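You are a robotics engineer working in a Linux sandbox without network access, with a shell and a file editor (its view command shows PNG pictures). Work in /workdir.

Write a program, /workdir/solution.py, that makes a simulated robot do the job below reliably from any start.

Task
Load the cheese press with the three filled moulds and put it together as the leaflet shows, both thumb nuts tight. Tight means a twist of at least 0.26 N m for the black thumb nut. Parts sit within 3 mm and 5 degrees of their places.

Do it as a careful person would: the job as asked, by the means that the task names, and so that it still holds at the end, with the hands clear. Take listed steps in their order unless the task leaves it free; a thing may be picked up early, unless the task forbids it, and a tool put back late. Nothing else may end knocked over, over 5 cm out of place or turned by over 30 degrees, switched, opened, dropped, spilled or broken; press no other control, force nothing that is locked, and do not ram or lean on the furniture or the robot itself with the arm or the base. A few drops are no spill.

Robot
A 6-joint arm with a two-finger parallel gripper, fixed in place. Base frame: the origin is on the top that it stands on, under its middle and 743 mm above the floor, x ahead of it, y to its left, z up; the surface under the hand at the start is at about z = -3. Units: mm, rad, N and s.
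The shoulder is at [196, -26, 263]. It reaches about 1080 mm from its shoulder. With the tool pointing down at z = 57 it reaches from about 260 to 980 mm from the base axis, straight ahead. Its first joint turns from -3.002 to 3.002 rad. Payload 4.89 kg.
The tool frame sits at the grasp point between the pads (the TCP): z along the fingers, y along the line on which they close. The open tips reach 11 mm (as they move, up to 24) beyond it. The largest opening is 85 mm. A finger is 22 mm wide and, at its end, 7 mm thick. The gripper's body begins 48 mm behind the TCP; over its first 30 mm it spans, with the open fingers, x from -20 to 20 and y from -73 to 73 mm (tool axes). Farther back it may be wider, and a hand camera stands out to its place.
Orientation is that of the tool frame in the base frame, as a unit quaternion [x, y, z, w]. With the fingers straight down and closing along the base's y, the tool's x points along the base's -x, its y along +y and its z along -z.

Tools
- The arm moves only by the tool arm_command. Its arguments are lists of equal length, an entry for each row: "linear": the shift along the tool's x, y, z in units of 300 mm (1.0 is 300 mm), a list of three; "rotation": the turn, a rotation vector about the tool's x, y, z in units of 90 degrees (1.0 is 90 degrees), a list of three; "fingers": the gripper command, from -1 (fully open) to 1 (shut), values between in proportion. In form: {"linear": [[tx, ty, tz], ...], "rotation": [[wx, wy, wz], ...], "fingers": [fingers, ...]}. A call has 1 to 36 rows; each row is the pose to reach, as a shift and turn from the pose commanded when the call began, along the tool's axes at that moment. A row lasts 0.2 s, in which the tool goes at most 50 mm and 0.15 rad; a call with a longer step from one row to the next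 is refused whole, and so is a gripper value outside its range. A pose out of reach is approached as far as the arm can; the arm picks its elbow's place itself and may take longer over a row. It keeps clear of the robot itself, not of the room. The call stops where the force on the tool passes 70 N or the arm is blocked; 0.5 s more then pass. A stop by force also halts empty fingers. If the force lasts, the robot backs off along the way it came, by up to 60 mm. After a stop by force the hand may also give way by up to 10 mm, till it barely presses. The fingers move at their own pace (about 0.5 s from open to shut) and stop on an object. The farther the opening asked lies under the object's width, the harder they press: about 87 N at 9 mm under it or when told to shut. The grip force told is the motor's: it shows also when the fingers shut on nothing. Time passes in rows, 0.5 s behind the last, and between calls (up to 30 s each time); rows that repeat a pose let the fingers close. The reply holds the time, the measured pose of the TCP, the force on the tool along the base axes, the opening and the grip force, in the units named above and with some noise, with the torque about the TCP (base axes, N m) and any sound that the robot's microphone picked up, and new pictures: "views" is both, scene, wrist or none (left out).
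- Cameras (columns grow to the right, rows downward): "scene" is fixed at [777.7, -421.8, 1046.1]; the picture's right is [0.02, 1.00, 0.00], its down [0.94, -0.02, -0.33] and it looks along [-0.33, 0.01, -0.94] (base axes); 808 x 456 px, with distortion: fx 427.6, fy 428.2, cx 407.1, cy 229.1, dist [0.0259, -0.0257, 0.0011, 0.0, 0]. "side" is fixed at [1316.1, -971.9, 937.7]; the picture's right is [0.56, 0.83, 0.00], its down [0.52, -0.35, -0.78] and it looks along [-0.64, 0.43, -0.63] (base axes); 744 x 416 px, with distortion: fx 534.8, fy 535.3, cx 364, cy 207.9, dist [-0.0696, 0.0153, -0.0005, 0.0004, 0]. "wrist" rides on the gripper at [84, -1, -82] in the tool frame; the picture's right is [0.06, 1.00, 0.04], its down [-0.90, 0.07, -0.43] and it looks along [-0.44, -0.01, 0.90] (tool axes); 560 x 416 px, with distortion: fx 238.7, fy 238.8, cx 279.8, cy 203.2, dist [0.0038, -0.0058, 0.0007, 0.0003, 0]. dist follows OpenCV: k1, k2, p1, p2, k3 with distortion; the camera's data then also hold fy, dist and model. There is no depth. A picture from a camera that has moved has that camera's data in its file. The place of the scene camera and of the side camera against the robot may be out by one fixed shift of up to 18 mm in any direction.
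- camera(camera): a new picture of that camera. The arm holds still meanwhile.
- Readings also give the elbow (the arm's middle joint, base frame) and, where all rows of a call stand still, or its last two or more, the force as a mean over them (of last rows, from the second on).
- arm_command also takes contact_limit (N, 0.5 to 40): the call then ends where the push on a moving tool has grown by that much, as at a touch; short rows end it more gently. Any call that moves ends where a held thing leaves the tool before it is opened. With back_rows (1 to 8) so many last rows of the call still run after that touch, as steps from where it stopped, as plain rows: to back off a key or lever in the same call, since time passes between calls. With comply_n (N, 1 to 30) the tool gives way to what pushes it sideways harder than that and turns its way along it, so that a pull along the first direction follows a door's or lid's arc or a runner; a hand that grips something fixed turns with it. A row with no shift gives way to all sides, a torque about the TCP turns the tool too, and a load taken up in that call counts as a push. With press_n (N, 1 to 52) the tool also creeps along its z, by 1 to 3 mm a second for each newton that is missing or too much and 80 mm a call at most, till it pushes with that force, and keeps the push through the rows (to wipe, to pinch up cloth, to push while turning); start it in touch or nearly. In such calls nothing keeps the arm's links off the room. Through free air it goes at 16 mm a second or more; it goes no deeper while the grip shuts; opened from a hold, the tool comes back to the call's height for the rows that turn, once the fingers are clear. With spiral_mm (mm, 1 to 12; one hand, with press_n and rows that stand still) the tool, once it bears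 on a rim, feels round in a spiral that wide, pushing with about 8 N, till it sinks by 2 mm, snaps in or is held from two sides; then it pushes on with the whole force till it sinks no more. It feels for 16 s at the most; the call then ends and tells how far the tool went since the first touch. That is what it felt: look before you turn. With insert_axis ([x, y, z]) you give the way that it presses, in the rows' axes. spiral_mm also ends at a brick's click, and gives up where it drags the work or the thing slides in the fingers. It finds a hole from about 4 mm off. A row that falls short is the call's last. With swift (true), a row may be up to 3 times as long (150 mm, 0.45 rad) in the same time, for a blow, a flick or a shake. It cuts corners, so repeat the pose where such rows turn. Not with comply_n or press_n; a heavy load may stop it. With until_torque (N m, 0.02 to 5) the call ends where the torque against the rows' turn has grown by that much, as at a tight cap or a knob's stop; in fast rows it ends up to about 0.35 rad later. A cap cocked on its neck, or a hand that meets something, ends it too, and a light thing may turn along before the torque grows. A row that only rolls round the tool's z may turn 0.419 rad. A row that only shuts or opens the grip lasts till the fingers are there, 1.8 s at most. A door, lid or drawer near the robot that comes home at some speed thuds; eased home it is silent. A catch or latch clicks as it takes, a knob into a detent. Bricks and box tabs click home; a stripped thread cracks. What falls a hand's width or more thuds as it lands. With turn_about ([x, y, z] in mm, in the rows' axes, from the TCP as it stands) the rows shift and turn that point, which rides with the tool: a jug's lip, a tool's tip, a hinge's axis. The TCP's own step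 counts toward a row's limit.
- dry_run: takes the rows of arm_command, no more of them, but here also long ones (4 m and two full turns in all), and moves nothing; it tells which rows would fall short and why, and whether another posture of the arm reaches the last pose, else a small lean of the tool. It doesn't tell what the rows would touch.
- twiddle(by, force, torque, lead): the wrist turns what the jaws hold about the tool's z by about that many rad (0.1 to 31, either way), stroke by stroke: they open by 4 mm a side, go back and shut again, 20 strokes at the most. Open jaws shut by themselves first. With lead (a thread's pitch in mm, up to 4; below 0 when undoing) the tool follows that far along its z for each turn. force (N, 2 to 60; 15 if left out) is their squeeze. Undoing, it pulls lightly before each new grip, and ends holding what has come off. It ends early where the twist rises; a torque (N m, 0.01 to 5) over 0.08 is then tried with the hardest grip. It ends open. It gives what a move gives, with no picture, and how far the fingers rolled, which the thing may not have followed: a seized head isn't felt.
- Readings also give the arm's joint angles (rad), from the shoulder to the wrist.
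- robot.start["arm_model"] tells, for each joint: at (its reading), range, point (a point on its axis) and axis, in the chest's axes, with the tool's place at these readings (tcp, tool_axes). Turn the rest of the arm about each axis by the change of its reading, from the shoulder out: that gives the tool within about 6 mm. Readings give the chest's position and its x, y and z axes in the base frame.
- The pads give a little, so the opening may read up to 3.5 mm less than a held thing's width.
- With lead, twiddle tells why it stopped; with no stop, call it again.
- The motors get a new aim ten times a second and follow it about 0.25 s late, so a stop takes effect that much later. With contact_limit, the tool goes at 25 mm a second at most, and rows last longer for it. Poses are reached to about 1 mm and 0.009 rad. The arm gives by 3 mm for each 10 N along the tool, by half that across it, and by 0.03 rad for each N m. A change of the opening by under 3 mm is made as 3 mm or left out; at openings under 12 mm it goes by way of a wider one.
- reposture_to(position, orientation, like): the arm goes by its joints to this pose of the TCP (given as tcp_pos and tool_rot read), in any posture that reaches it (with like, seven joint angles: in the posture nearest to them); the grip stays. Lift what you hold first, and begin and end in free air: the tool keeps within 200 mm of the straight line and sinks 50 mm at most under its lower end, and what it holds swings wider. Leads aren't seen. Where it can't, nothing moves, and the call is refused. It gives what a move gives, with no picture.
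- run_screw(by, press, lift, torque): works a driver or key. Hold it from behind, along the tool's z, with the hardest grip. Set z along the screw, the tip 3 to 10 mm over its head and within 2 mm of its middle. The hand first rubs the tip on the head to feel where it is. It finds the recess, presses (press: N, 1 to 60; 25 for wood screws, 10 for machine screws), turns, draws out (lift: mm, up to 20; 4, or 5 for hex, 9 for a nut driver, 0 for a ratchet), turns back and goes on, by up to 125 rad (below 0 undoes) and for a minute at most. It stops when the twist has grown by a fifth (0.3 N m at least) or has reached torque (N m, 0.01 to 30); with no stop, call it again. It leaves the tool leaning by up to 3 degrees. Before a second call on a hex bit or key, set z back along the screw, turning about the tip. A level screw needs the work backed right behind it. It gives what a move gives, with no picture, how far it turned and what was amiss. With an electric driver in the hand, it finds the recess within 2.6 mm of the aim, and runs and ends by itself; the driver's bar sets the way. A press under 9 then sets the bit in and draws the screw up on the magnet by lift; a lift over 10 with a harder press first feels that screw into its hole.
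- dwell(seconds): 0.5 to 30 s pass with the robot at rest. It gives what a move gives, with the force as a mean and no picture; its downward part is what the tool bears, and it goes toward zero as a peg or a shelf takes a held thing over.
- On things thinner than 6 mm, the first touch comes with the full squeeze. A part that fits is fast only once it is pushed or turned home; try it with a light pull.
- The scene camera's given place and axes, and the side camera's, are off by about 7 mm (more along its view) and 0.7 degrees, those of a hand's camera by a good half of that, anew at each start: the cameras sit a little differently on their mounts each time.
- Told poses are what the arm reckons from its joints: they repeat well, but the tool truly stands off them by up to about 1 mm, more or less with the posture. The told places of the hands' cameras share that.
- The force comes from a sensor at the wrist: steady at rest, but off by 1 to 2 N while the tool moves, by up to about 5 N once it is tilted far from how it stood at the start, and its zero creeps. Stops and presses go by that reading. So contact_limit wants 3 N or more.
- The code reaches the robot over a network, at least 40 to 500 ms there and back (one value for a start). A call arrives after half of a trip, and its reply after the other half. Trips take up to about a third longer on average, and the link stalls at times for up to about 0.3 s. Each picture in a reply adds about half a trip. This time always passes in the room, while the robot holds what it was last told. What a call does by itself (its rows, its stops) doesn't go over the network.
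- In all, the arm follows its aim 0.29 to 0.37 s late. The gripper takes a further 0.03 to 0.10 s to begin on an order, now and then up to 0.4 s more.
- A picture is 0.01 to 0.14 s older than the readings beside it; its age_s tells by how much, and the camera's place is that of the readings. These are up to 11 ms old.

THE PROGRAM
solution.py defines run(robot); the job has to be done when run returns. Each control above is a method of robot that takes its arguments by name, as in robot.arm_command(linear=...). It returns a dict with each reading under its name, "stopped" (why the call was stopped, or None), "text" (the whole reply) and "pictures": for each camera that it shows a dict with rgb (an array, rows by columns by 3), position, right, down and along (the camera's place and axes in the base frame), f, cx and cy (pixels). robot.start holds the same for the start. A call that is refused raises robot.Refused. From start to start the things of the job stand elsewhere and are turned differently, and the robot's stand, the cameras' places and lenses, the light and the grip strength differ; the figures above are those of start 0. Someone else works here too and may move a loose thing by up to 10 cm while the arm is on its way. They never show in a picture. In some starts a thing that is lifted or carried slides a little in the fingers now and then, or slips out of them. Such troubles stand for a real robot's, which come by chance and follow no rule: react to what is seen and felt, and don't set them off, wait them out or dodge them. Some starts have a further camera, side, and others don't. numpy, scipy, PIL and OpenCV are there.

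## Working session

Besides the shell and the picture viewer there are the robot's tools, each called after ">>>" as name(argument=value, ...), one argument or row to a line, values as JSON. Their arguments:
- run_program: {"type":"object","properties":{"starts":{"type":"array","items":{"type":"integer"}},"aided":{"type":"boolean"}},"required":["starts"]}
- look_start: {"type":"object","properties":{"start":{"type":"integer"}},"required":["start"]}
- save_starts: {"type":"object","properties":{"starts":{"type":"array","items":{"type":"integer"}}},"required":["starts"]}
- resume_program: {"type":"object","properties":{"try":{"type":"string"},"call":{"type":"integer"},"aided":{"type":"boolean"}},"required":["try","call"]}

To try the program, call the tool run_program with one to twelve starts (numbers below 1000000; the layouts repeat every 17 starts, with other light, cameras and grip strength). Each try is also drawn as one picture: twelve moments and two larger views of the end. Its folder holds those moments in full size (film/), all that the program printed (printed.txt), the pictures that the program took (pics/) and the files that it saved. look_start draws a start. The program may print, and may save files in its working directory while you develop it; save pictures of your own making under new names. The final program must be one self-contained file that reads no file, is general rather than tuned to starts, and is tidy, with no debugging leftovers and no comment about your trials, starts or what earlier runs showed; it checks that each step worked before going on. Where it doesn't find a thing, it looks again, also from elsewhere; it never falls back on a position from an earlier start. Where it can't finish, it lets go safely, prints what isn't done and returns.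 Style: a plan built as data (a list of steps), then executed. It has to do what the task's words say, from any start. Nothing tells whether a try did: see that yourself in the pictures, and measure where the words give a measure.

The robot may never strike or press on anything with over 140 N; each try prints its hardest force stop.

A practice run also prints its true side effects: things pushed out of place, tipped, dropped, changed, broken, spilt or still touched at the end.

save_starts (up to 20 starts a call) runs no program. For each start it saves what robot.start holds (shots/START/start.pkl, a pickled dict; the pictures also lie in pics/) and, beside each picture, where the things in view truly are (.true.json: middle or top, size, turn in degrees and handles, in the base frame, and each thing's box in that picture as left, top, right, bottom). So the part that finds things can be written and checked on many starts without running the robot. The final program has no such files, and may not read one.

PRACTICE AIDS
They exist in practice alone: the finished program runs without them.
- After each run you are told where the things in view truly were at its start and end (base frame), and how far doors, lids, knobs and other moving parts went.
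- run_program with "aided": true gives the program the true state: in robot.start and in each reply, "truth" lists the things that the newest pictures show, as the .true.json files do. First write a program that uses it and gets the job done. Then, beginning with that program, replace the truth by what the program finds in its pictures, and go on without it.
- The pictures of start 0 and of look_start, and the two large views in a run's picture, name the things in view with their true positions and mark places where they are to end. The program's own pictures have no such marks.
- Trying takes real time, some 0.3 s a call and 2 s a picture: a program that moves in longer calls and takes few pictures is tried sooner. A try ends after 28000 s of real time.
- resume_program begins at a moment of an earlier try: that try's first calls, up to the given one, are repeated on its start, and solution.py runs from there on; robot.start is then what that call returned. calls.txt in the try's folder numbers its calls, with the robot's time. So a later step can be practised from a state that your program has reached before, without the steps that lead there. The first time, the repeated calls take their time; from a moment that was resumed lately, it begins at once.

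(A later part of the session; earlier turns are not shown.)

```bash
cd /workdir && cat dev/g_job.py | tail -c 2200; cat dev/f_cell.py
```

```text
 press is turned, as seen from where the hand is."""
        seen = self.see_base([self.look()], self.base, (5, 4, 3, 2, 2))
        return wrap(yaw_of(seen.T) - yaw_of(self.base.T)) if seen.score > 0.3 else np.nan

    def tighten(self, step):
        """Turns a nut on in small steps, until it resists with the full twist or takes the press along."""
        arm = self.arm
        twists, first = [0.0], np.nan
        for count in range(130):
            angle = 0.02 if max(twists[-3:]) > 1.3 * SNUG or count < 3 else 0.06 if max(twists[-2:]) > 0.08 else 0.15
            if not count or arm.roll + angle > self.linkage.roll_limit:
                self.grip_nut(step, 10)
                arm.shift(-3 * UP)
            arm.twist(angle, 0.1)
            self.turned[step.x] += angle
            twists.append(arm.moment[2])
            if not arm.grips(NUT.grip * self.base.scale):
                raise Trouble("the fingers came off a thumb nut")
            if np.mean(twists[-3:]) > TIGHT or twists[-1] > 1.35 * TIGHT:
                break
            if count % 4 == 0 and max(twists[-4:]) > 2.2 * SNUG:
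                yaw = self.press_yaw()
                first = yaw if np.isnan(first) else first
                if first - yaw > 0.015:
                    break
        else:
            raise Trouble("a thumb nut does not get tight")
        self.let_go()

    def execute(self, step):
        action, used = getattr(self, step.action), 0.0
        while True:
            try:
                return action(step) if step.kind else action()
            except Trouble as trouble:
                self.clear()
                used += trouble.weight
                if used >= 1:
                    raise


def describe(step):
    return step.action.replace("_", " ") + (f" {step.kind.name}" if step.kind else "")


def run(robot):
    job = Job(robot)
    for number, step in enumerate(PLAN):
        try:
            job.execute(step)
        except (Trouble, robot.Refused) as trouble:
            print(f"Stopped: {trouble}. Not done: {', '.join(map(describe, PLAN[number:]))}.")
            return
    print("The press is loaded and put together, and both thumb nuts are tight.")

# ------------------------------------------------------------------------------- the work place

LIES_AT = {BLOCK: 7, MOULD: 3, FOLLOWER: 3, WOOD: 18, SPRING: 4, STEEL: 18, NUT: 4}
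WIDE = 85.0
HIGH = 330.0


class Cell:
    """What is known of the table, and ways across it that touch nothing."""

    def __init__(self, robot, wanted):
        self.robot = robot
        self.arm = Arm(robot)
        self.linkage = self.arm.linkage
        self.wanted = wanted
        self.mounts = []
        self.mount_error = np.eye(4)
        self.scene_error, self.cast = np.zeros(3), np.zeros(2)
        self.base = self.leaflet = self.held = self.plate = self.stray = None
        self.loose, self.free_spots, self.fitted = [], [], {}

    # Pictures

    def look(self):
        view = View(self.robot.camera(camera="wrist")["pictures"]["wrist"], self.arm.opening)
        self.mounts.append(inverse(self.arm.T) @ view.told)
        mount = np.mean(self.mounts, 0)
        view.tool = view.told @ inverse(pose(mount[:3, 3], turn_of(mount)))
        view.T = view.told @ self.mount_error
        view.cast = self.cast
        return view

    def overview(self):
        view = View(self.robot.camera(camera="scene")["pictures"]["scene"])
        view.T = shifted(view.told, self.scene_error)
        view.cast = view.colour_cast(self.base.at if self.base else view.middle())
        return view

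    def missing(self, kind):
        return self.wanted.count(kind) - sum(thing.kind is kind for thing in self.fitted.values())

    def fixtures(self):
        return [thing for thing in (self.base, self.leaflet, *self.fitted.values()) if thing]

    def is_loose(self, thing):
        taken = any(other.kind is thing.kind and norm((other.at - thing.at)[:2]) < 12 for other in self.fitted.values())
        return not taken and 230 < norm((thing.at - self.linkage.origin)[:2]) < 1130

    def is_odd(self, thing):
        """Whether a part lies otherwise than upright on the table, the tray or the board."""
        return tilt_of(thing.T) > 0.07 or abs(thing.at[2] - self.base.at[2] - LIES_AT[thing.kind]) > 10

    def all_of(self, kind):
        return [thing for thing in self.loose if thing.kind is kind]

    def renew(self, kind, things):
        self.loose = [thing for thing in self.loose if thing.kind is not kind] + things[:self.missing(kind)]

    def bare_spots(self, view):
        """Flat spots between the things on the table: no edge shows near them."""
        points = grid(self.base.at, 520, 4)
        flat, size = points.reshape(-1, 3), points.shape[:2]
        slopes = np.dstack(np.gradient(np.log(view.sample(view.project(points)) + 25), axis=(0, 1)))
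        hidden = np.any([thing.hides(view.T[:3, 3], flat) for thing in self.fixtures() + [self.arm]], 0) | ~view.shows(flat)
        room = 4 * ndimage.distance_transform_edt((norm(slopes) < 0.07) & ~hidden.reshape(size))
        corners = np.vstack([self.obstacles(but=self.leaflet)] + [thing.at for thing in self.fixtures()])
        outside = np.c_[flat[:, :2], np.ones(len(flat))] @ ConvexHull(corners[:, :2]).equations.T
        room[(outside.max(1) > 10).reshape(size) | (norm((points - self.linkage.origin)[..., :2]) < 330)] = 0
        spots = []
        while room.max() > 38 and len(spots) < 25:
            spots.append(flat[room.argmax()])
            room[norm(points - spots[-1]) < 45] = 0
        return spots

    def survey(self, view):
        """Notes roughly where the loose parts are."""
        for kind, level in LIES_AT.items():
            found = search(view, kind, self.base.scale, self.base.at + level * UP, 480 if kind.long else 680,
                           self.missing(kind) + 2, self.fixtures()[1:] + [self.arm])
            self.renew(kind, [thing for thing in found if self.is_loose(thing) and thing.score > 0.2])

    def scan(self, view, around, radius):
        """Brings the upright parts around a point up to date from a picture of the hand's camera."""
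        odd = [thing for thing in self.loose if self.is_odd(thing)]
        for kind, level in LIES_AT.items():
            old = self.all_of(kind)
            if len(old) >= self.missing(kind) and all(norm(thing.at - around) > radius + 130 for thing in old):
                continue
            middle = np.r_[around[:2], self.base.at[2] + level]
            found = []
            for guess in search(view, kind, self.base.scale, middle, radius, self.missing(kind) + 1, self.fixtures()[1:] + odd):
                if guess.score > 0.35:
                    thing = refine(guess, [view], depth=4, tilt=0.02 * kind.long, reaches=(4, 3, 2, 2))
                    thing.score = np.sqrt(thing.score * guess.score)
                    if thing.score > 0.52 and self.is_loose(thing):
                        found.append(thing)
            found.sort(key=lambda thing: -thing.score)
            unseen = [thing for thing in old
                      if thing not in odd and all(norm(thing.at - new.at) > 25 for new in found)
                      and (norm(thing.at - middle) > radius - 20 or not self.in_view(thing, view))]
            self.renew(kind, [thing for thing in old if thing in odd] + found + unseen)

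    def in_view(self, thing, view):
        points = thing.point(thing.kind.skin[::5])
        return view.shows(points, 12).mean() > 0.9 and unit(view.T[:3, 3] - thing.at)[2] > 0.8

    def inspect(self, guess):
        """Measures a part that may lie in any way, from all sides. None if it is not there."""
        views = self.view_round(guess.middle + 60 * guess.kind.long * UP)
        if len(views) < 2:
            return None
        others = [thing for thing in self.fixtures() + self.loose if thing is not guess]
        thing = (measure_long if guess.kind.long else measure_round)(guess, views, others)
        return thing if thing.score > (0.66 if guess.kind is MOULD else 0.45 if guess.kind.long else 0.36) else None

    def suspects(self, kind, spot, turn):
        """What looks like a part of the kind, seen from over a spot."""
        yaw = np.arctan2(*(self.linkage.origin - spot)[1::-1]) + turn
        stand = self.reachable(self.raised(hand(spot * (1, 1, 0) + 50 * heading(yaw), yaw), HIGH))
        blind = self.fixtures()[1:] + self.loose
        found = []
        for view in self.view_from([stand]):
            for level in (4, 30, 75, 120):
                around, radius = (spot, 240) if level < 50 else (self.base.at, 150)
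                around = np.r_[around[:2], self.base.at[2] + level]
                if norm((around - spot)[:2]) < 300:
                    found += (search if kind.long else search_fallen)(view, kind, self.base.scale, around, radius, 3, blind)
        return found

    def hunt(self, kind):
        """Looks all over the table for a part that may lie in any way, beginning where it was lost."""
        start, self.stray = self.base.at if self.stray is None else self.stray, None
        spots = [spot for spot in grid(self.base.at, 600, 300).reshape(-1, 3)
                 if norm(spot - self.base.at) < 700 and 350 < norm((spot - self.linkage.origin)[:2]) < 1150]
        stands = [(start, 1.5), (start, -1.5)] + [(spot, 0) for spot in sorted(spots, key=lambda spot: norm(spot - start))]
        guesses, ruled_out = [], []

        def is_new(thing):
            return self.is_loose(thing) and all(norm(thing.middle - other.middle) > 18 for other in self.all_of(kind))

        for stand in stands:
            guesses += self.suspects(kind, *stand)
            least, tries = (0.15, 6) if stand is stands[-1] else (0.33, 2)
            for _ in range(tries):
                guess = best_of(guess for guess in guesses if guess.score > least and is_new(guess)
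                                and all(norm(guess.middle - spot) > 25 for spot in ruled_out))
                if guess:
                    ruled_out.append(guess.middle)
                    thing = self.inspect(guess)
                    if thing and is_new(thing):
                        self.renew(kind, [thing] + self.all_of(kind))
                        return

    # Room

    def obstacles(self, but=None):
        things = [thing for thing in self.fixtures() + self.loose if thing is not but]
        return np.vstack([np.zeros((0, 3))] + [thing.point(thing.kind.skin) for thing in things])

    def gaps(self, T, opening, points):
        """The room left around the fingers and around the rest of the hand."""
        local = apply(inverse(T), points)
        local = local[np.all(np.abs(local - (25, 0, -60)) < (110, 105, 120), 1)]
        gaps = []
        for box in hand_boxes(opening):
            gaps.append(box.distance(local).min(initial=30.0))
            if len(gaps) > 4:
                lowest = T[2, 3] + np.minimum(box.low * T[2, :3], box.high * T[2, :3]).sum()
                gaps.append(lowest - self.base.at[2] - 15)
        return min(gaps[:4]), min(gaps[4:])

    def arm_cost(self, T, points):
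        """A price for the links coming near things; infinite out of reach."""
        state = self.linkage.solve(T, 4)
        if state is None or abs(state[0]) > self.linkage.roll_limit + 0.04:
            return np.inf
        lowest = min(min(a[2], b[2]) - radius for a, b, radius in state[1][2:])
        points = points[points[:, 2] > min(lowest - 15, self.base.at[2] + 100)]
        gaps = [line_distance(points, a, b).min(initial=500.0) - radius for a, b, radius in state[1]]
        return 1.2 * max(0, 3 - gaps[0]) + 0.3 * max(0, 15 - min(*gaps[1:], lowest - self.base.at[2] - 20)) ** 2

    def route_cost(self, stops, opening, points):
        poses = [self.arm.T]
        for stop in stops:
            leg = self.linkage.line(poses[-1], stop, 25.0)
            if leg is None:
                return np.inf
            poses += leg
        cost = 0.3 * len(poses)
        for T in poses[1:]:
            near = points[(norm(points - T[:3, 3]) < 230) & (points[:, 2] > T[2, 3] - 110)]
            gap = min(self.gaps(T, opening, near))
            if self.held:
                held = self.held.moved(T @ self.held.T)
                gap = min(gap, held.kind.bounds.distance(held.local(near)).min(initial=30.0))
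            cost += 0.3 * max(0, 20 - gap) ** 2 + 1000 * (gap < -2) + 0.3 * self.arm_cost(T, points)
        return cost

    def raised(self, T, height):
        """The pose lifted to a height, and drawn toward the robot as far as it has to be."""
        T = shifted(T, max(height - T[2, 3], 0) * UP)
        inward = unit((self.linkage.origin - T[:3, 3]) * (1, 1, 0))
        return next((U for U in (shifted(T, k * inward) for k in range(0, 250, 5)) if self.linkage.solve(U, 6)), T)

    def travel(self, goal, opening=None):
        points = self.obstacles()
        opening = None if self.held else opening
        width = max(self.arm.opening, opening or 0)
        routes = [[goal]] + [[self.raised(self.arm.T, height), self.raised(goal, height), goal]
                             for height in self.base.at[2] + np.array([130, 175, 220, 255, 290, 350])]
        costs = [self.route_cost(route, width, points) for route in routes]
        if min(costs) == np.inf:
            raise Trouble("there is no way to a pose")
        if not self.arm.move(*routes[np.argmin(costs)], opening=opening, step=30.0 if self.held else 45.0):
            raise Trouble(f"the arm was stopped on its way ({self.arm.reply['stopped']})")
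        if norm((goal - self.arm.aim)[:3, 3]) > 1.5:
            self.arm.move(goal)

    def reachable(self, T):
        """The pose, or the nearest one turned about the vertical that the last joint allows."""
        turned = (upright(T[:3, 3], turn) @ pose(-T[:3, 3]) @ T for turn in (0, 0.15, -0.15, 0.3, -0.3))
        return next((U for U in turned if self.linkage.reaches(U)), None)

    def view_from(self, poses):
        """Pictures from the poses, in the order that turns the hand least."""
        views = []
        for T in sorted((T for T in poses if T is not None), key=lambda T: self.linkage.solve(T)[0], reverse=self.arm.roll > 0):
            self.travel(T, WIDE)
            views.append(self.look())
        return views

    def view_round(self, at):
        """Pictures of a spot from four sides, from as close as there is room."""
        points, poses = self.obstacles(), []
        for yaw in np.arctan2(*(at - self.linkage.origin)[1::-1]) + np.radians([35, 125, 215, 305]):
            options = (self.raised(hand(at + (20 + height / 7) * heading(yaw) + height * UP, yaw), 0) for height in range(70, 320, 30))
            poses.append(next((T for T in options if self.linkage.reaches(T) and min(self.gaps(T, WIDE, points)) > 20
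                               and self.arm_cost(T, points) < 40), None))
        return self.view_from(poses)

    # The press

    def spot_base(self, view, around, radius):
        scales = [self.base.scale] if self.base else (0.93, 1.0, 1.07)
        found = [thing for scale in scales for thing in search(view, BASE, scale, around, radius)]
        return max((thing for thing in found if thing.score > 0.25), key=lambda thing: thing.score, default=None)

    def view_press(self, stands):
        """Pictures from poses (x, y, z, yaw, lean) in the frame of the base."""
        return self.view_from([self.reachable(self.base.T @ hand(stand[:3], *np.radians(stand[3:]))) for stand in stands])

    def calibrate(self, views, reaches):
        """Fits the base's pose, the parts' scale and the error of the camera's mount to the views."""
        base, error = self.base, self.mount_error

        def trial(x):
            T = base.T @ upright(x[:3], x[3])
            if self.plate is not None:
                T[2, 3] = self.plate - PLATE * (base.scale + x[4])
            return Thing(BASE, T, base.scale + x[4]), error @ pose(x[5:8], x[8:])

        def place(x, view):
            thing, mount = trial(x)
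            return inverse(view.told @ mount) @ thing.matrix

        fit = Fit(BASE, views, place, (10, 10, 10, 0.1, 0.05, 4, 4, 4, 0.008, 0.008, 0.008), reaches)
        self.base, self.mount_error = trial(fit.x)
        for view in views:
            view.T = view.told @ self.mount_error
        return min(refine(self.base, [view], 0.01, 0.01, 1e-4, reaches=(2,)).score for view in views)

    def sight_press(self):
        """A first idea of where the base stands."""
        self.base = self.plate = None
        stands = [self.arm.T] + [hand(self.linkage.origin * (1, 1, 0) + 620 * heading(angle), angle + np.pi)
                                 for angle in np.radians([10, -30, -70, 45])]
        for T in stands:
            self.arm.move(self.raised(self.arm.T, HIGH), self.raised(T, HIGH), opening=WIDE)
            for take in (self.overview, self.look):
                view = take()
                self.base = self.spot_base(view, view.middle(), 500)
                if self.base:
                    return
        raise Trouble("the press base is not to be seen")

    def find_press(self):
        self.sight_press()
        self.arm.move(self.raised(hand(self.base.at, np.arctan2(*-self.base.at[1::-1])), HIGH))
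        first = self.look()
        first.cast = self.cast = first.colour_cast(self.base.at)
        guess, self.base = self.base, None
        self.base = self.spot_base(first, guess.at, 150)
        if not self.base:
            raise Trouble("the press base is not where it seemed to be")
        views = self.view_press([(70, 0, 235, 0, -18), (0, 30, 235, 90, 12), (-70, 0, 235, 180, -18), (0, -30, 235, 270, 12)])
        if self.calibrate(views, (12, 10, 8, 6, 4, 3, 2, 2)) < 0.4:
            raise Trouble("the pictures of the press base do not agree")
        self.leaflet = find_leaflet(views + [first], self.base)
        views += self.view_press([(55, 0, 185, 0, -12), (0, -10, 95, 90, 0), (-55, 0, 185, 180, -12), (0, 10, 95, 270, 0)])
        self.calibrate(views, (4, 3, 2))
        self.feel_plate()
        if self.calibrate(views, (4, 3, 2, 2, 2)) < 0.4:
            raise Trouble("the pictures of the press base do not agree")

    def feel_plate(self):
        """Touches the base, which tells how far the camera sits from the finger tips."""
        stands = [self.reachable(self.base.T @ hand(55 * UP, sign * np.pi / 2)) for sign in SIGNS]
        self.travel(min((T for T in stands if T is not None), key=lambda T: abs(self.linkage.solve(T)[0] - self.arm.roll)), 20)
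        if self.arm.shift(-36 * UP, step=1.0, contact_limit=4):
            raise Trouble("the fingers did not meet the press base")
        self.plate = self.arm.T[2, 3] - finger_reach(self.arm.opening)
        rise = (self.plate - self.base.point(PLATE * UP)[2]) * UP
        camera = self.arm.T @ self.mounts[0]
        self.mount_error = pose(rise @ camera[:3, :3]) @ self.mount_error
        self.arm.shift(40 * UP)

    def move_base(self, T):
        change = T @ inverse(self.base.T)
        self.base = self.base.moved(upright(T[:3, 3], yaw_of(T)))
        self.fitted = {key: thing.moved(change @ thing.T) for key, thing in self.fitted.items()}

    def see_base(self, views, guess, reaches):
        held = [self.held.moved(view.tool @ self.held.T) for view in views if self.held]
        return refine(guess, views, 6, 0.01, 0.05, reaches=reaches, others=list(self.fitted.values()) + held)

    def refind_base(self):
        """Looks for the press anew, from both of its long sides."""
        views = self.view_press([(0, 70, 250, 90, 0), (0, -70, 250, 270, 0)])
        guesses = [self.base] + [thing for view in views for thing in search(view, BASE, self.base.scale, self.base.at, 150, 2)]
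        seen = max((self.see_base(views, guess, (8, 6, 4, 3, 2, 2)) for guess in guesses), key=lambda thing: thing.score)
        if seen.score < 0.3:
            raise Trouble("the press is not to be found any more")
        old = yaw_of(self.base.T)
        self.move_base(upright(seen.at, old + wrap(yaw_of(seen.T) - old, np.pi)))

    def check_base(self, view, spots):
        """Follows a shift of the press. True if the spots on it are about where they were thought to be."""
        seen = self.see_base([view], self.base, (3, 2, 2))
        wider = self.see_base([view], self.base, (9, 6, 4, 3, 2, 2))
        seen = wider if wider.score > seen.score + 0.05 else seen
        if seen.score < 0.3:
            self.refind_base()
            return False
        still = norm(seen.point(spots) - self.base.point(spots)).max() < 1.5
        self.move_base(0.6 * self.base.T + 0.4 * seen.T if still else seen.T)
        return still

    def stand_back(self):
        """Takes the arm to where it covers least of the table for the fixed camera."""
        eye = np.array(self.robot.start["pictures"]["scene"]["position"])
        table = grid(self.base.at, 480, 40).reshape(-1, 3)
        out = (self.base.at - self.linkage.origin)[:2]
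        table = table[(norm(table - self.base.at) < 480) & ((table - self.base.at)[:, :2] @ unit(out) > -250)]
        points, options = self.obstacles(), []
        for angle in np.arctan2(out[1], out[0]) + np.radians(np.arange(-30, 61, 15)):
            T = hand(self.linkage.origin * (1, 1, 0) + 400 * heading(angle) + HIGH * UP, angle + np.pi)
            options.append((100 * self.arm.hides(eye, table, T).mean() + self.arm_cost(T, points), T))
        self.travel(min(options, key=lambda option: option[0])[1], WIDE)

    def find_parts(self):
        self.stand_back()
        view = self.overview()
        seen = self.spot_base(view, self.base.at, 60)
        if seen:
            self.scene_error += self.base.at - seen.at
            view.T = shifted(view.told, self.scene_error)
        self.leaflet = self.leaflet or find_leaflet([view], self.base)
        self.survey(view)
        self.free_spots = self.bare_spots(view)
```

```bash
cd /workdir && cat dev/d_see.py dev/e_find.py
```

```text
# --------------------------------------------------------------------------------------- seeing

def hand_boxes(opening):
    """The fingers, their links, the gripper's body and the camera, in the tool frame."""
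    half = opening / 2
    tip = finger_reach(opening)
    sizes = [(11, half, half + 7.5, 20, 0), (11, half, half + 14, 38, 20), (19, max(half - 14, 0), half + 31, 62, 38)]
    return [Box((-x, x), (sign * inner, sign * outer), (tip - back, tip - front))
            for x, inner, outer, back, front in sizes for sign in SIGNS] + [
        Box((-20, 20), (-55 - 0.43 * half, 55 + 0.43 * half), (-100, tip - 62)),
        Box((-55, 40), (-42, 42), (-150, -78)), Box((40, 104), (-20, 20), (-125, -72))]


def finger_reach(opening):
    """How far the finger tips stand beyond the TCP."""
    return np.sqrt(57.0 ** 2 - (opening / 2 - 6) ** 2) - 33.3


class View:
    """A picture and the place it was taken from."""

    def __init__(self, picture, opening=None):
        self.rgb = cv2.GaussianBlur(picture["rgb"].astype(np.float32), (0, 0), 0.7)
        self.told = np.eye(4)
        self.told[:3] = np.transpose([picture[key] for key in ("right", "down", "along", "position")])
        self.told = pose(self.told[:3, 3], turn_of(self.told))
        self.T = self.told
        self.tool = None
        self.opening = opening
        self.focal = np.array([picture["f"], picture.get("fy", picture["f"])])
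        self.centre = np.array([picture["cx"], picture["cy"]])
        self.dist = np.array(picture.get("dist", np.zeros(5)), float)
        self.cast = np.zeros(2)

    def tones(self):
        """Red and blue against green, free of the camera's colour cast, and the brightness."""
        log = np.log(self.rgb + 8)
        return log[..., 0] - log[..., 1] - self.cast[0], log[..., 2] - log[..., 1] - self.cast[1], self.rgb.mean(-1)

    def colour_cast(self, around):
        """The commonest tone around a point, which is that of the steel table."""
        points = grid(around, 330, 6).reshape(-1, 3)
        tones = self.sample(self.project(points), np.dstack(self.tones()).astype(np.float32))[self.shows(points)]
        tones = tones[(tones[:, 2] > 45) & (tones[:, 2] < 235), :2] + self.cast
        cast = np.zeros(2)
        for width in (0.15, 0.1, 0.06, 0.04, 0.04):
            weight = np.exp(-0.5 * (norm(tones - cast) / width) ** 2)
            cast = weight @ tones / (weight.sum() + 1e-9)
        return cast

    def pixels(self, local):
        """Where points, given in the camera's frame, show."""
        xy = np.clip(local[..., :2] / np.maximum(local[..., 2:], 1e-3), -1.7, 1.7)
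        x, y = xy[..., 0], xy[..., 1]
        k1, k2, p1, p2, k3 = self.dist
        r2 = x * x + y * y
        gain = 1 + r2 * (k1 + r2 * (k2 + r2 * k3))
        bent = np.stack([x * gain + 2 * p1 * x * y + p2 * (r2 + 2 * x * x),
                         y * gain + p1 * (r2 + 2 * y * y) + 2 * p2 * x * y], -1)
        corner = 1.15 * norm(self.centre / self.focal)
        return np.where(r2[..., None] < corner ** 2, bent, xy * 2) * self.focal + self.centre

    def project(self, points):
        return self.pixels(apply(inverse(self.T), points))

    def rays(self, pixels):
        plain = (np.array(pixels, float).reshape(-1, 1, 2) - self.centre) / self.focal
        xy = cv2.undistortPoints(plain, np.eye(3), self.dist)[:, 0]
        return np.c_[xy, np.ones(len(xy))] @ self.T[:3, :3].T

    def middle(self):
        """Where the camera's axis meets the level of the robot's foot."""
        return self.T[:3, 3] - self.T[:3, 2] * self.T[2, 3] / self.T[2, 2]

    def shows(self, points, margin=3):
        """Which points lie in the picture and are not behind the hand."""
        pixels = self.project(points)
        size = np.array(self.rgb.shape[1::-1])
        good = np.all((pixels > margin) & (pixels < size - 1 - margin), -1)
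        if self.tool is not None:
            to_tool = inverse(self.tool)
            eye, local = apply(to_tool, self.T[:3, 3]), apply(to_tool, points)
            for box in hand_boxes(self.opening)[:7]:
                good &= ~Box(*zip(box.low - 1.5, box.high + 1.5)).hides(eye, local)
        return good

    def sample(self, pixels, image=None):
        image = self.rgb if image is None else image
        flat = pixels.reshape(-1, pixels.shape[-2], 2).astype(np.float32)
        values = cv2.remap(image, flat, None, cv2.INTER_LINEAR, borderMode=cv2.BORDER_REPLICATE)
        return values.reshape(pixels.shape[:-1] + image.shape[2:])

    def edges_near(self, pixels, normals, reach):
        """The offset along each normal to the likeliest edge, and that edge's contrast."""
        steps = np.arange(-np.ceil(2 * reach) - 2, np.ceil(2 * reach) + 3) / 2
        across = pixels[:, None] + steps[:, None] * normals[:, None]
        along = (normals[:, ::-1] * (1, -1))[:, None]
        profile = sum(self.sample(across + k * along) for k in (-1.2, 0, 1.2)) / 3
        slope = norm(profile[:, 2:] - profile[:, :-2])
        left, middle, right = slope[:, :-2], slope[:, 1:-1], slope[:, 2:]
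        worth = middle * (middle >= left) * (middle > right) * np.exp(-(steps[2:-2] / reach) ** 2)
        pick = np.arange(len(pixels)), worth.argmax(1)
        fine = 0.25 * (right[pick] - left[pick]) / np.maximum(2 * middle[pick] - left[pick] - right[pick], 1e-6)
        found = worth[pick] > 0
        return np.where(found, steps[2:-2][pick[1]] + fine, reach), middle[pick] * found


class Match:
    """A shape's edges, paired with the edges next to them in one view."""

    def __init__(self, shape, view, to_camera, reach, others):
        self.view = view
        points, along, number = shape.edges(np.linalg.inv(to_camera)[:3, 3])
        world = apply(view.T @ to_camera, points)
        seen = view.shows(world)
        for other in others:
            seen &= ~other.hides(view.T[:3, 3], world)
        self.points, along, self.number = points[seen], along[seen], number[seen]
        self.pixels = view.pixels(apply(to_camera, self.points))
        run = view.pixels(apply(to_camera, self.points + along * 0.5)) - self.pixels
        self.normals = unit(run)[:, ::-1] * (1, -1)
        self.offset = self.contrast = self.share = np.zeros(len(self.points))
        if len(self.points):
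            self.offset, self.contrast = view.edges_near(self.pixels, self.normals, reach)
            gap = self.pixels[:, None] - self.pixels
            crowded = ((self.number[:, None] != self.number) & (norm(gap) < 4 + shape.spacing * norm(run)[:, None])
                       & (np.abs((gap * self.normals[:, None]).sum(-1)) < 3)).any(1)
            self.share = np.minimum(norm(run) * shape.spacing, 1) * np.where(crowded, 0.25, 1)
            self.share *= np.where((self.points[:, 2] < 0.01) & ((view.T @ to_camera)[2, 2] > 0.8), 0.3, 1)
        self.weight = self.share * self.contrast ** 2 / (self.contrast ** 2 + 8.0 ** 2)

    def errors(self, to_camera):
        moved = self.view.pixels(apply(to_camera, self.points)) - self.pixels
        return (moved * self.normals).sum(1) - self.offset


class Fit:
    """Fits a shape's edges to views.

    place(x, view) gives the matrix from the shape to the camera; x is expected within spread of 0.
    """

    def __init__(self, shape, views, place, spread, reaches=(6, 4, 3, 2, 2), others=()):
        spread = np.asarray(spread, float)
        free = np.flatnonzero(spread)
        self.x = np.zeros(len(spread))

        def errors(x):
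            return np.concatenate([match.errors(place(x, match.view)) for match in self.matches])

        for reach in reaches:
            self.matches = [Match(shape, view, place(self.x, view), reach, others) for view in views]
            weight = np.concatenate([match.weight for match in self.matches])
            error = errors(self.x)
            slopes = np.stack([(errors(self.x + 0.01 * step) - error) * 100 for step in np.diag(spread)[free]], 1)
            change = np.zeros(len(free))
            for width in np.geomspace(reach, max(0.12 * reach, 0.35), 6):
                trust = weight / (1 + ((error + slopes @ change) / width) ** 2)
                change = -np.linalg.solve(slopes.T @ (slopes * trust[:, None]) + np.eye(len(free)),
                                          slopes.T @ (trust * error) + self.x[free] / spread[free])
            self.x[free] += change * spread[free]
        self.error = errors(self.x)
        share = np.concatenate([match.share for match in self.matches])
        self.amount = share.sum()
        self.support = (weight * np.exp(-(self.error / 1.2) ** 2)).sum() / max(self.amount, 8)


def grid(middle, radius, step):
    ticks = np.arange(-int(radius / step), int(radius / step) + 1) * step
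    return np.stack(np.meshgrid(ticks, ticks, [0.0]), -1)[:, :, 0] + middle


def best_of(things):
    return max(things, key=lambda thing: thing.score, default=None)


def face_pattern(kind):
    """The edges of a part's top face with angles and weights, and spots to weigh its colour at."""
    groups = {}
    for points, along in kind.lines:
        if np.all(np.abs(points[:, 2] - kind.face) < 0.01):
            way = int(abs(along[0, 0])) if np.ptp(along, axis=0).max() < 0.01 else "round"
            groups.setdefault(way, []).append(np.c_[points[:, :2], np.arctan2(along[:, 1], along[:, 0])])
    groups = {way: np.vstack(lines) for way, lines in groups.items()}
    weight = np.concatenate([np.full(len(rows), (0.5 if way == 0 else 1) / len(rows)) for way, rows in groups.items()])
    edges = np.vstack(list(groups.values()))
    half = edges[:, :2].max(0) * ((0.9, 0.7) if kind.long else 0.55)
    inside = np.stack(np.meshgrid(np.linspace(-1, 1, 25 if kind.long else 5), np.linspace(-1, 1, 5)), -1) * half
    spots = inside.reshape(-1, 2)
    shares = np.full(len(spots), 1 / len(spots))
    if kind.halo:
        spots = np.vstack([spots, kind.halo * heading(np.arange(24) * np.pi / 12)[:, :2]])
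        shares = np.r_[shares, np.full(24, -1 / 24)]
    return edges[:, :2], edges[:, 2], weight / weight.sum(), spots, shares


def search(view, kind, scale, around, radius, count=1, blind=()):
    """The likeliest places, best first, of a part that stands upright on the level of `around`."""
    top = np.asarray(around, float) + kind.face * scale * UP
    step = np.clip((view.T[2, 3] - top[2]) / view.focal[0], 1.8 if kind.long else 1.2, 2.2 if kind.long else 1.8)
    step *= 2 if kind is BASE else 1
    points = grid(top, radius + max(0.55 * kind.length, kind.halo) * scale, step)
    flat, size = points.reshape(-1, 3), points.shape[:2]
    seen = view.shows(flat)
    for thing in blind:
        seen[seen] = ~thing.hides(view.T[:3, 3], flat[seen])
    seen = seen.reshape(size).astype(np.float32)
    pixels = view.project(points)
    plan = view.sample(pixels)
    gx, gy = (cv2.Sobel(plan, -1, *order, scale=0.125) for order in ((1, 0), (0, 1)))
    gain = seen / ((gx * gx + gy * gy).sum(-1) + 6.0 ** 2)
    bends = [cv2.GaussianBlur(part.sum(-1) * gain, (0, 0), 0.7) for part in (gy * gy - gx * gx, -2 * gx * gy)]
    tint = view.sample(pixels, kind.colour(*view.tones()).astype(np.float32)) * seen
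    edges, angles, weight, inside, shares = face_pattern(kind)
    half = int(max(norm(edges).max(), kind.halo) * scale / step) + 2

    def gather(image, spots, values, yaw):
        kernel = np.zeros((2 * half + 1,) * 2, np.float32)
        cells = np.rint(spots @ upright((0, 0, 0), yaw)[:2, :2].T * scale / step).astype(int) + half
        np.add.at(kernel, (cells[:, 1], cells[:, 0]), values)
        return cv2.filter2D(image, -1, kernel, borderType=cv2.BORDER_CONSTANT)

    best, best_yaw = np.zeros(size, np.float32), np.zeros(size)
    for yaw in np.linspace(0, kind.period, 1 + int(kind.period * half / 2.2), endpoint=False):
        score = (gather(bends[0], edges, weight * np.cos(2 * (angles + yaw)), yaw)
                 + gather(bends[1], edges, weight * np.sin(2 * (angles + yaw)), yaw))
        score = np.maximum(score, 0) * np.minimum(1.25 * gather(tint, inside, shares, yaw), 1)
        best_yaw[score > best] = yaw
        best = np.maximum(best, score)
    best[norm(points - top) > radius] = 0
    found = []
    while len(found) < count and best.max() > 0.1:
        cell = np.unravel_index(best.argmax(), size)
        found.append(Thing(kind, upright(points[cell] - kind.face * scale * UP, best_yaw[cell]), scale, best[cell]))
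        best[norm(points - points[cell]) < 0.8 * kind.width * scale] = 0
    return found


def refine(thing, views, slack=6.0, depth=8.0, turn=0.1, tilt=0.0, reaches=(6, 4, 3, 2, 2), others=()):
    """The thing, moved to where its edges show; its score is the share of them that was found."""
    pivot = thing.point((0, 0, thing.kind.face))

    def trial(x):
        return thing.moved(pose(pivot + x[:3], thing.T[:3, :3] @ x[3:]) @ pose(-pivot) @ thing.T)

    spread = (slack, slack, depth, tilt, tilt, turn if thing.kind.period else 0)
    fit = Fit(thing.kind, views, lambda x, view: inverse(view.T) @ trial(x).matrix, spread, reaches, others)
    result = trial(fit.x)
    result.score = fit.support
    return result


def attitudes(kind, scale, middle, tilts, step=20):
    """The part around its middle, tipped by each of the tilts (degrees) toward all sides."""
    for tilt in np.radians(tilts):
        for yaw in np.linspace(0, 2 * np.pi, 1 + int(359 * np.sin(tilt) / step), endpoint=False):
            yield Thing(kind, upright(middle, yaw) @ pose(turn=(tilt, 0, 0)) @ pose(-kind.height / 2 * scale * UP), scale)


class Likeness:
    """Tells how much a view looks like a round part in some attitude, to within about 3 mm."""

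    def __init__(self, view, kind, near):
        self.view = view
        blur = max(1.3 * view.focal[0] / norm(near - view.T[:3, 3]), 0.6)
        smooth = cv2.GaussianBlur(view.rgb, (0, 0), blur - 0.3)
        gx, gy = (cv2.Sobel(smooth, -1, *order, scale=0.2 * blur) for order in ((1, 0), (0, 1)))
        gain = 1 / ((gx * gx + gy * gy).sum(-1) + 6.0 ** 2)
        maps = [(gx * gx - gy * gy).sum(-1) * gain, 2 * (gx * gy).sum(-1) * gain, kind.side_colour(*view.tones())]
        self.maps = cv2.GaussianBlur(np.dstack(maps).astype(np.float32), (0, 0), blur)

    def __call__(self, thing, middles):
        view, eye = self.view, self.view.T[:3, 3]
        points, out = thing.kind.contour(thing.local(eye))
        length = np.cumsum(norm(out))
        pick = np.searchsorted(length, np.linspace(0, length[-1], 36, endpoint=False))
        edge, inside, outside = (view.project(thing.point(points[pick] + by * unit(out[pick]))) for by in (0, -3.5, 4))
        angle = 2 * np.arctan2(*(outside - edge).T[::-1])
        offsets = np.float32(np.vstack([edge, inside[::3], outside[::3]]) - view.project(thing.middle))
        nearer = np.float32((thing.middle - eye) @ view.T[:3, 2] / ((middles - eye) @ view.T[:3, 2]))
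        values = view.sample(np.float32(view.project(middles))[:, None] + nearer[:, None, None] * offsets, self.maps)
        edges = (values[:, :36, 0] @ np.cos(angle) + values[:, :36, 1] @ np.sin(angle)) / 36
        tint = values[:, 36:48, 2].mean(1) - bool(thing.kind.halo) * values[:, 48:, 2].mean(1)
        return np.maximum(edges, 0) * np.clip(1.6 * tint, 0, 1)


def search_fallen(view, kind, scale, around, radius, count, blind=()):
    """The likeliest places, best first, of a round part that lies in any way on the level of `around`."""
    level = around + min(kind.height, kind.width) / 2 * scale * UP
    likeness = Likeness(view, kind, level)
    half = 3 * int(0.04 * (view.T[2, 3] - level[2]))
    found = []
    for tile in grid(level, radius + half, 2 * half).reshape(-1, 3):
        points = grid(tile, half, 3).reshape(-1, 3)
        points = points[(norm(points - level) < radius) & view.shows(points, 15)]
        for thing in blind:
            points = points[~thing.hides(view.T[:3, 3], points)]
        if len(points):
            points = points[view.sample(view.project(points), likeness.maps)[:, 2] > 0.3]
        for thing in attitudes(kind, scale, points.mean(0), kind.rests) if len(points) else ():
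            scores = likeness(thing, points)
            found.append(Thing(kind, shifted(thing.T, points[scores.argmax()] - thing.middle), scale, scores.max()))
    best = []
    for thing in sorted(found, key=lambda thing: -thing.score):
        if len(best) < count and thing.score > 0.12 and all(norm(thing.middle - other.middle) > 35 for other in best):
            best.append(thing)
    return best


def right_way_round(thing, view):
    """From -1 to 1: whether a mould's drain holes, or a nut's thread, show at the end where they belong."""
    eye = thing.local(view.T[:3, 3])

    def shade(points):
        return np.log(view.sample(view.project(thing.point(points)))[..., 2] + 8)

    if thing.kind is MOULD:
        wall = 25 * heading(np.arctan2(eye[1], eye[0]) + np.linspace(-0.7, 0.7, 30)) + np.arange(12)[:, None, None] * UP
        foot, mouth = (np.abs(np.diff(shade(wall + z * UP), 2)).mean() + 1e-4 for z in (7, 42))
        return np.clip(np.log(foot / mouth), -1, 1)
    if thing.kind is NUT:
        rim, hole = (np.median(shade(radius * heading(np.arange(24) * np.pi / 12))) for radius in (6, 2.5))
        return ramp(-unit(eye)[2], 0.35, 0.6) * np.clip(4 * (rim - hole) - 1, -1, 1)
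    return 0.0


def measure_round(guess, views, others=()):
    """The pose of a round part that lies in any way near the guess."""
    kind = guess.kind
    likenesses = [Likeness(view, kind, guess.middle) for view in views]

    def slide(thing, shifts):
        scores = np.mean([likeness(thing, thing.middle + shifts) for likeness in likenesses], 0)
        return Thing(kind, shifted(thing.T, shifts[scores.argmax()]), thing.scale, scores.max())

    wide = np.array(list(itertools.product(range(-27, 28, 3), range(-27, 28, 3), range(-20, 25, 4))))
    fine = np.array(list(itertools.product(np.arange(-3, 4) * 1.5, repeat=3)))
    found = [slide(thing, wide) for thing in attitudes(kind, guess.scale, guess.middle, range(0, max(kind.rests) + 1, 30))]
    fits = []
    for thing in sorted(found, key=lambda thing: -thing.score)[:8]:
        for step in (0.2, 0.2, 0.1):
            thing = best_of(slide(thing.turned((x, y, 0)), fine) for x, y in itertools.product((-step, 0, step), repeat=2))
        fits.append(best_of(refine(thing.turned((0, 0, spin)), views, 3, 3, 0.2, 0.2, (reach, 4, 3, 3, 2, 2), others)
                            for spin in np.unique(kind.period * np.arange(3) / 3) for reach in (3, 7)))
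    if kind in (MOULD, NUT):
        widest, best = max(kind.solids, key=lambda solid: solid.radius), best_of(fits)
        reverse = best.moved(best.T @ pose(sum(widest.z) * best.scale * UP, (np.pi, 0, 0)))
        fits.append(refine(reverse, views, 3, 3, 0.2, 0.2, (3, 2, 2), others))
    for fit in fits:
        fit.score = (fit.score + slide(fit, fine).score) / 2 + 0.15 * np.mean([right_way_round(fit, view) for view in views])
    return best_of(fits)


def measure_long(guess, views, others=()):
    """The pose of a long part that may lie aslant near the guess."""
    rolls = (0, -0.5, 0.5) if guess.kind is WOOD else (0,)
    starts = [guess.moved(shifted(guess.T, rise * UP)).turned((0, pitch, 0)).turned((roll, 0, 0))
              for rise in (0, -10, 10) for pitch in (0, -0.1, 0.1) for roll in rolls]
    best = best_of(refine(start, views, 8, 8, 0.1, 0.12, (12, 9, 6, 4, 3, 2), others) for start in starts)
    return best_of(refine(best.moved(best.T @ pose((slide, 0, 0))).turned((roll, 0, 0)), views, 6, 3, 0.05, 0.12, others=others)
                   for slide in (0, -8, 8) for roll in (0, -0.2, 0.2))


def find_leaflet(views, base):
    """The leaflet on its stand, found by the dark panel at its lower right."""
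    panel = LEAFLET.solids[1]
    middle = (panel.low + panel.high) / 2
    slope = pose(turn=(LEAFLET_SLOPE, 0, 0))
    level = base.at[2] + apply(slope, middle)[2]
    corners = np.array([[x, y, 0] for x, y in itertools.product(*zip(panel.low[:2], panel.high[:2]))])
    guesses = []
    for view in views:
        red, blue, light = view.tones()
        dark = (light < 0.55 * ndimage.maximum_filter(light, 25)) & (red < 0.0) & (red + blue < -0.12)
        dark = cv2.morphologyEx(dark.astype(np.uint8), cv2.MORPH_CLOSE, np.ones((5, 5)))
        for contour in cv2.findContours(dark, cv2.RETR_EXTERNAL, cv2.CHAIN_APPROX_SIMPLE)[0]:
            hull = cv2.convexHull(contour).astype(np.float32)
            area = cv2.contourArea(hull)
            if area < 400:
                continue
            moments = cv2.moments(hull)
            ray = view.rays([moments["m10"] / moments["m00"], moments["m01"] / moments["m00"]])[0]
            spot = view.T[:3, 3] + ray * (level - view.T[2, 3]) / min(ray[2], -1e-3)
            if not 130 < norm(spot - base.at) < 800:
                continue
            for yaw in np.radians(np.arange(0, 360, 3)):
                T = upright((0, 0, 0), yaw) @ slope
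                T = shifted(T, spot - apply(T, middle))
                if (view.T[:3, 3] - spot) @ T[:3, 2] > 0:
                    quad = cv2.convexHull(view.project(apply(T, corners)).astype(np.float32))
                    common = cv2.intersectConvexConvex(hull, quad)[0]
                    guesses.append((common / max(area + cv2.contourArea(quad) - common, area), T))
    tried, best = [], None
    for overlap, T in sorted(guesses, key=lambda guess: -guess[0]):
        if overlap < 0.5 or len(tried) == 6:
            break
        if any(np.abs(T - other)[:3, 3].max() < 10 for other in tried):
            continue
        tried.append(T)

        def trial(x, T=T):
            spot = apply(T, middle) * (1, 1, 0)
            return Thing(LEAFLET, upright(spot + (x[0], x[1], 0), x[2]) @ pose(-spot) @ T, 1 + x[3])

        fit = Fit(LEAFLET, views, lambda x, view: inverse(view.T) @ trial(x).matrix, (15, 15, 0.1, 0.04),
                  (12, 9, 7, 5, 4, 3))
        if fit.support > (best.score if best else 0.3):
            best = trial(fit.x)
            best.score = fit.support
    return best
```

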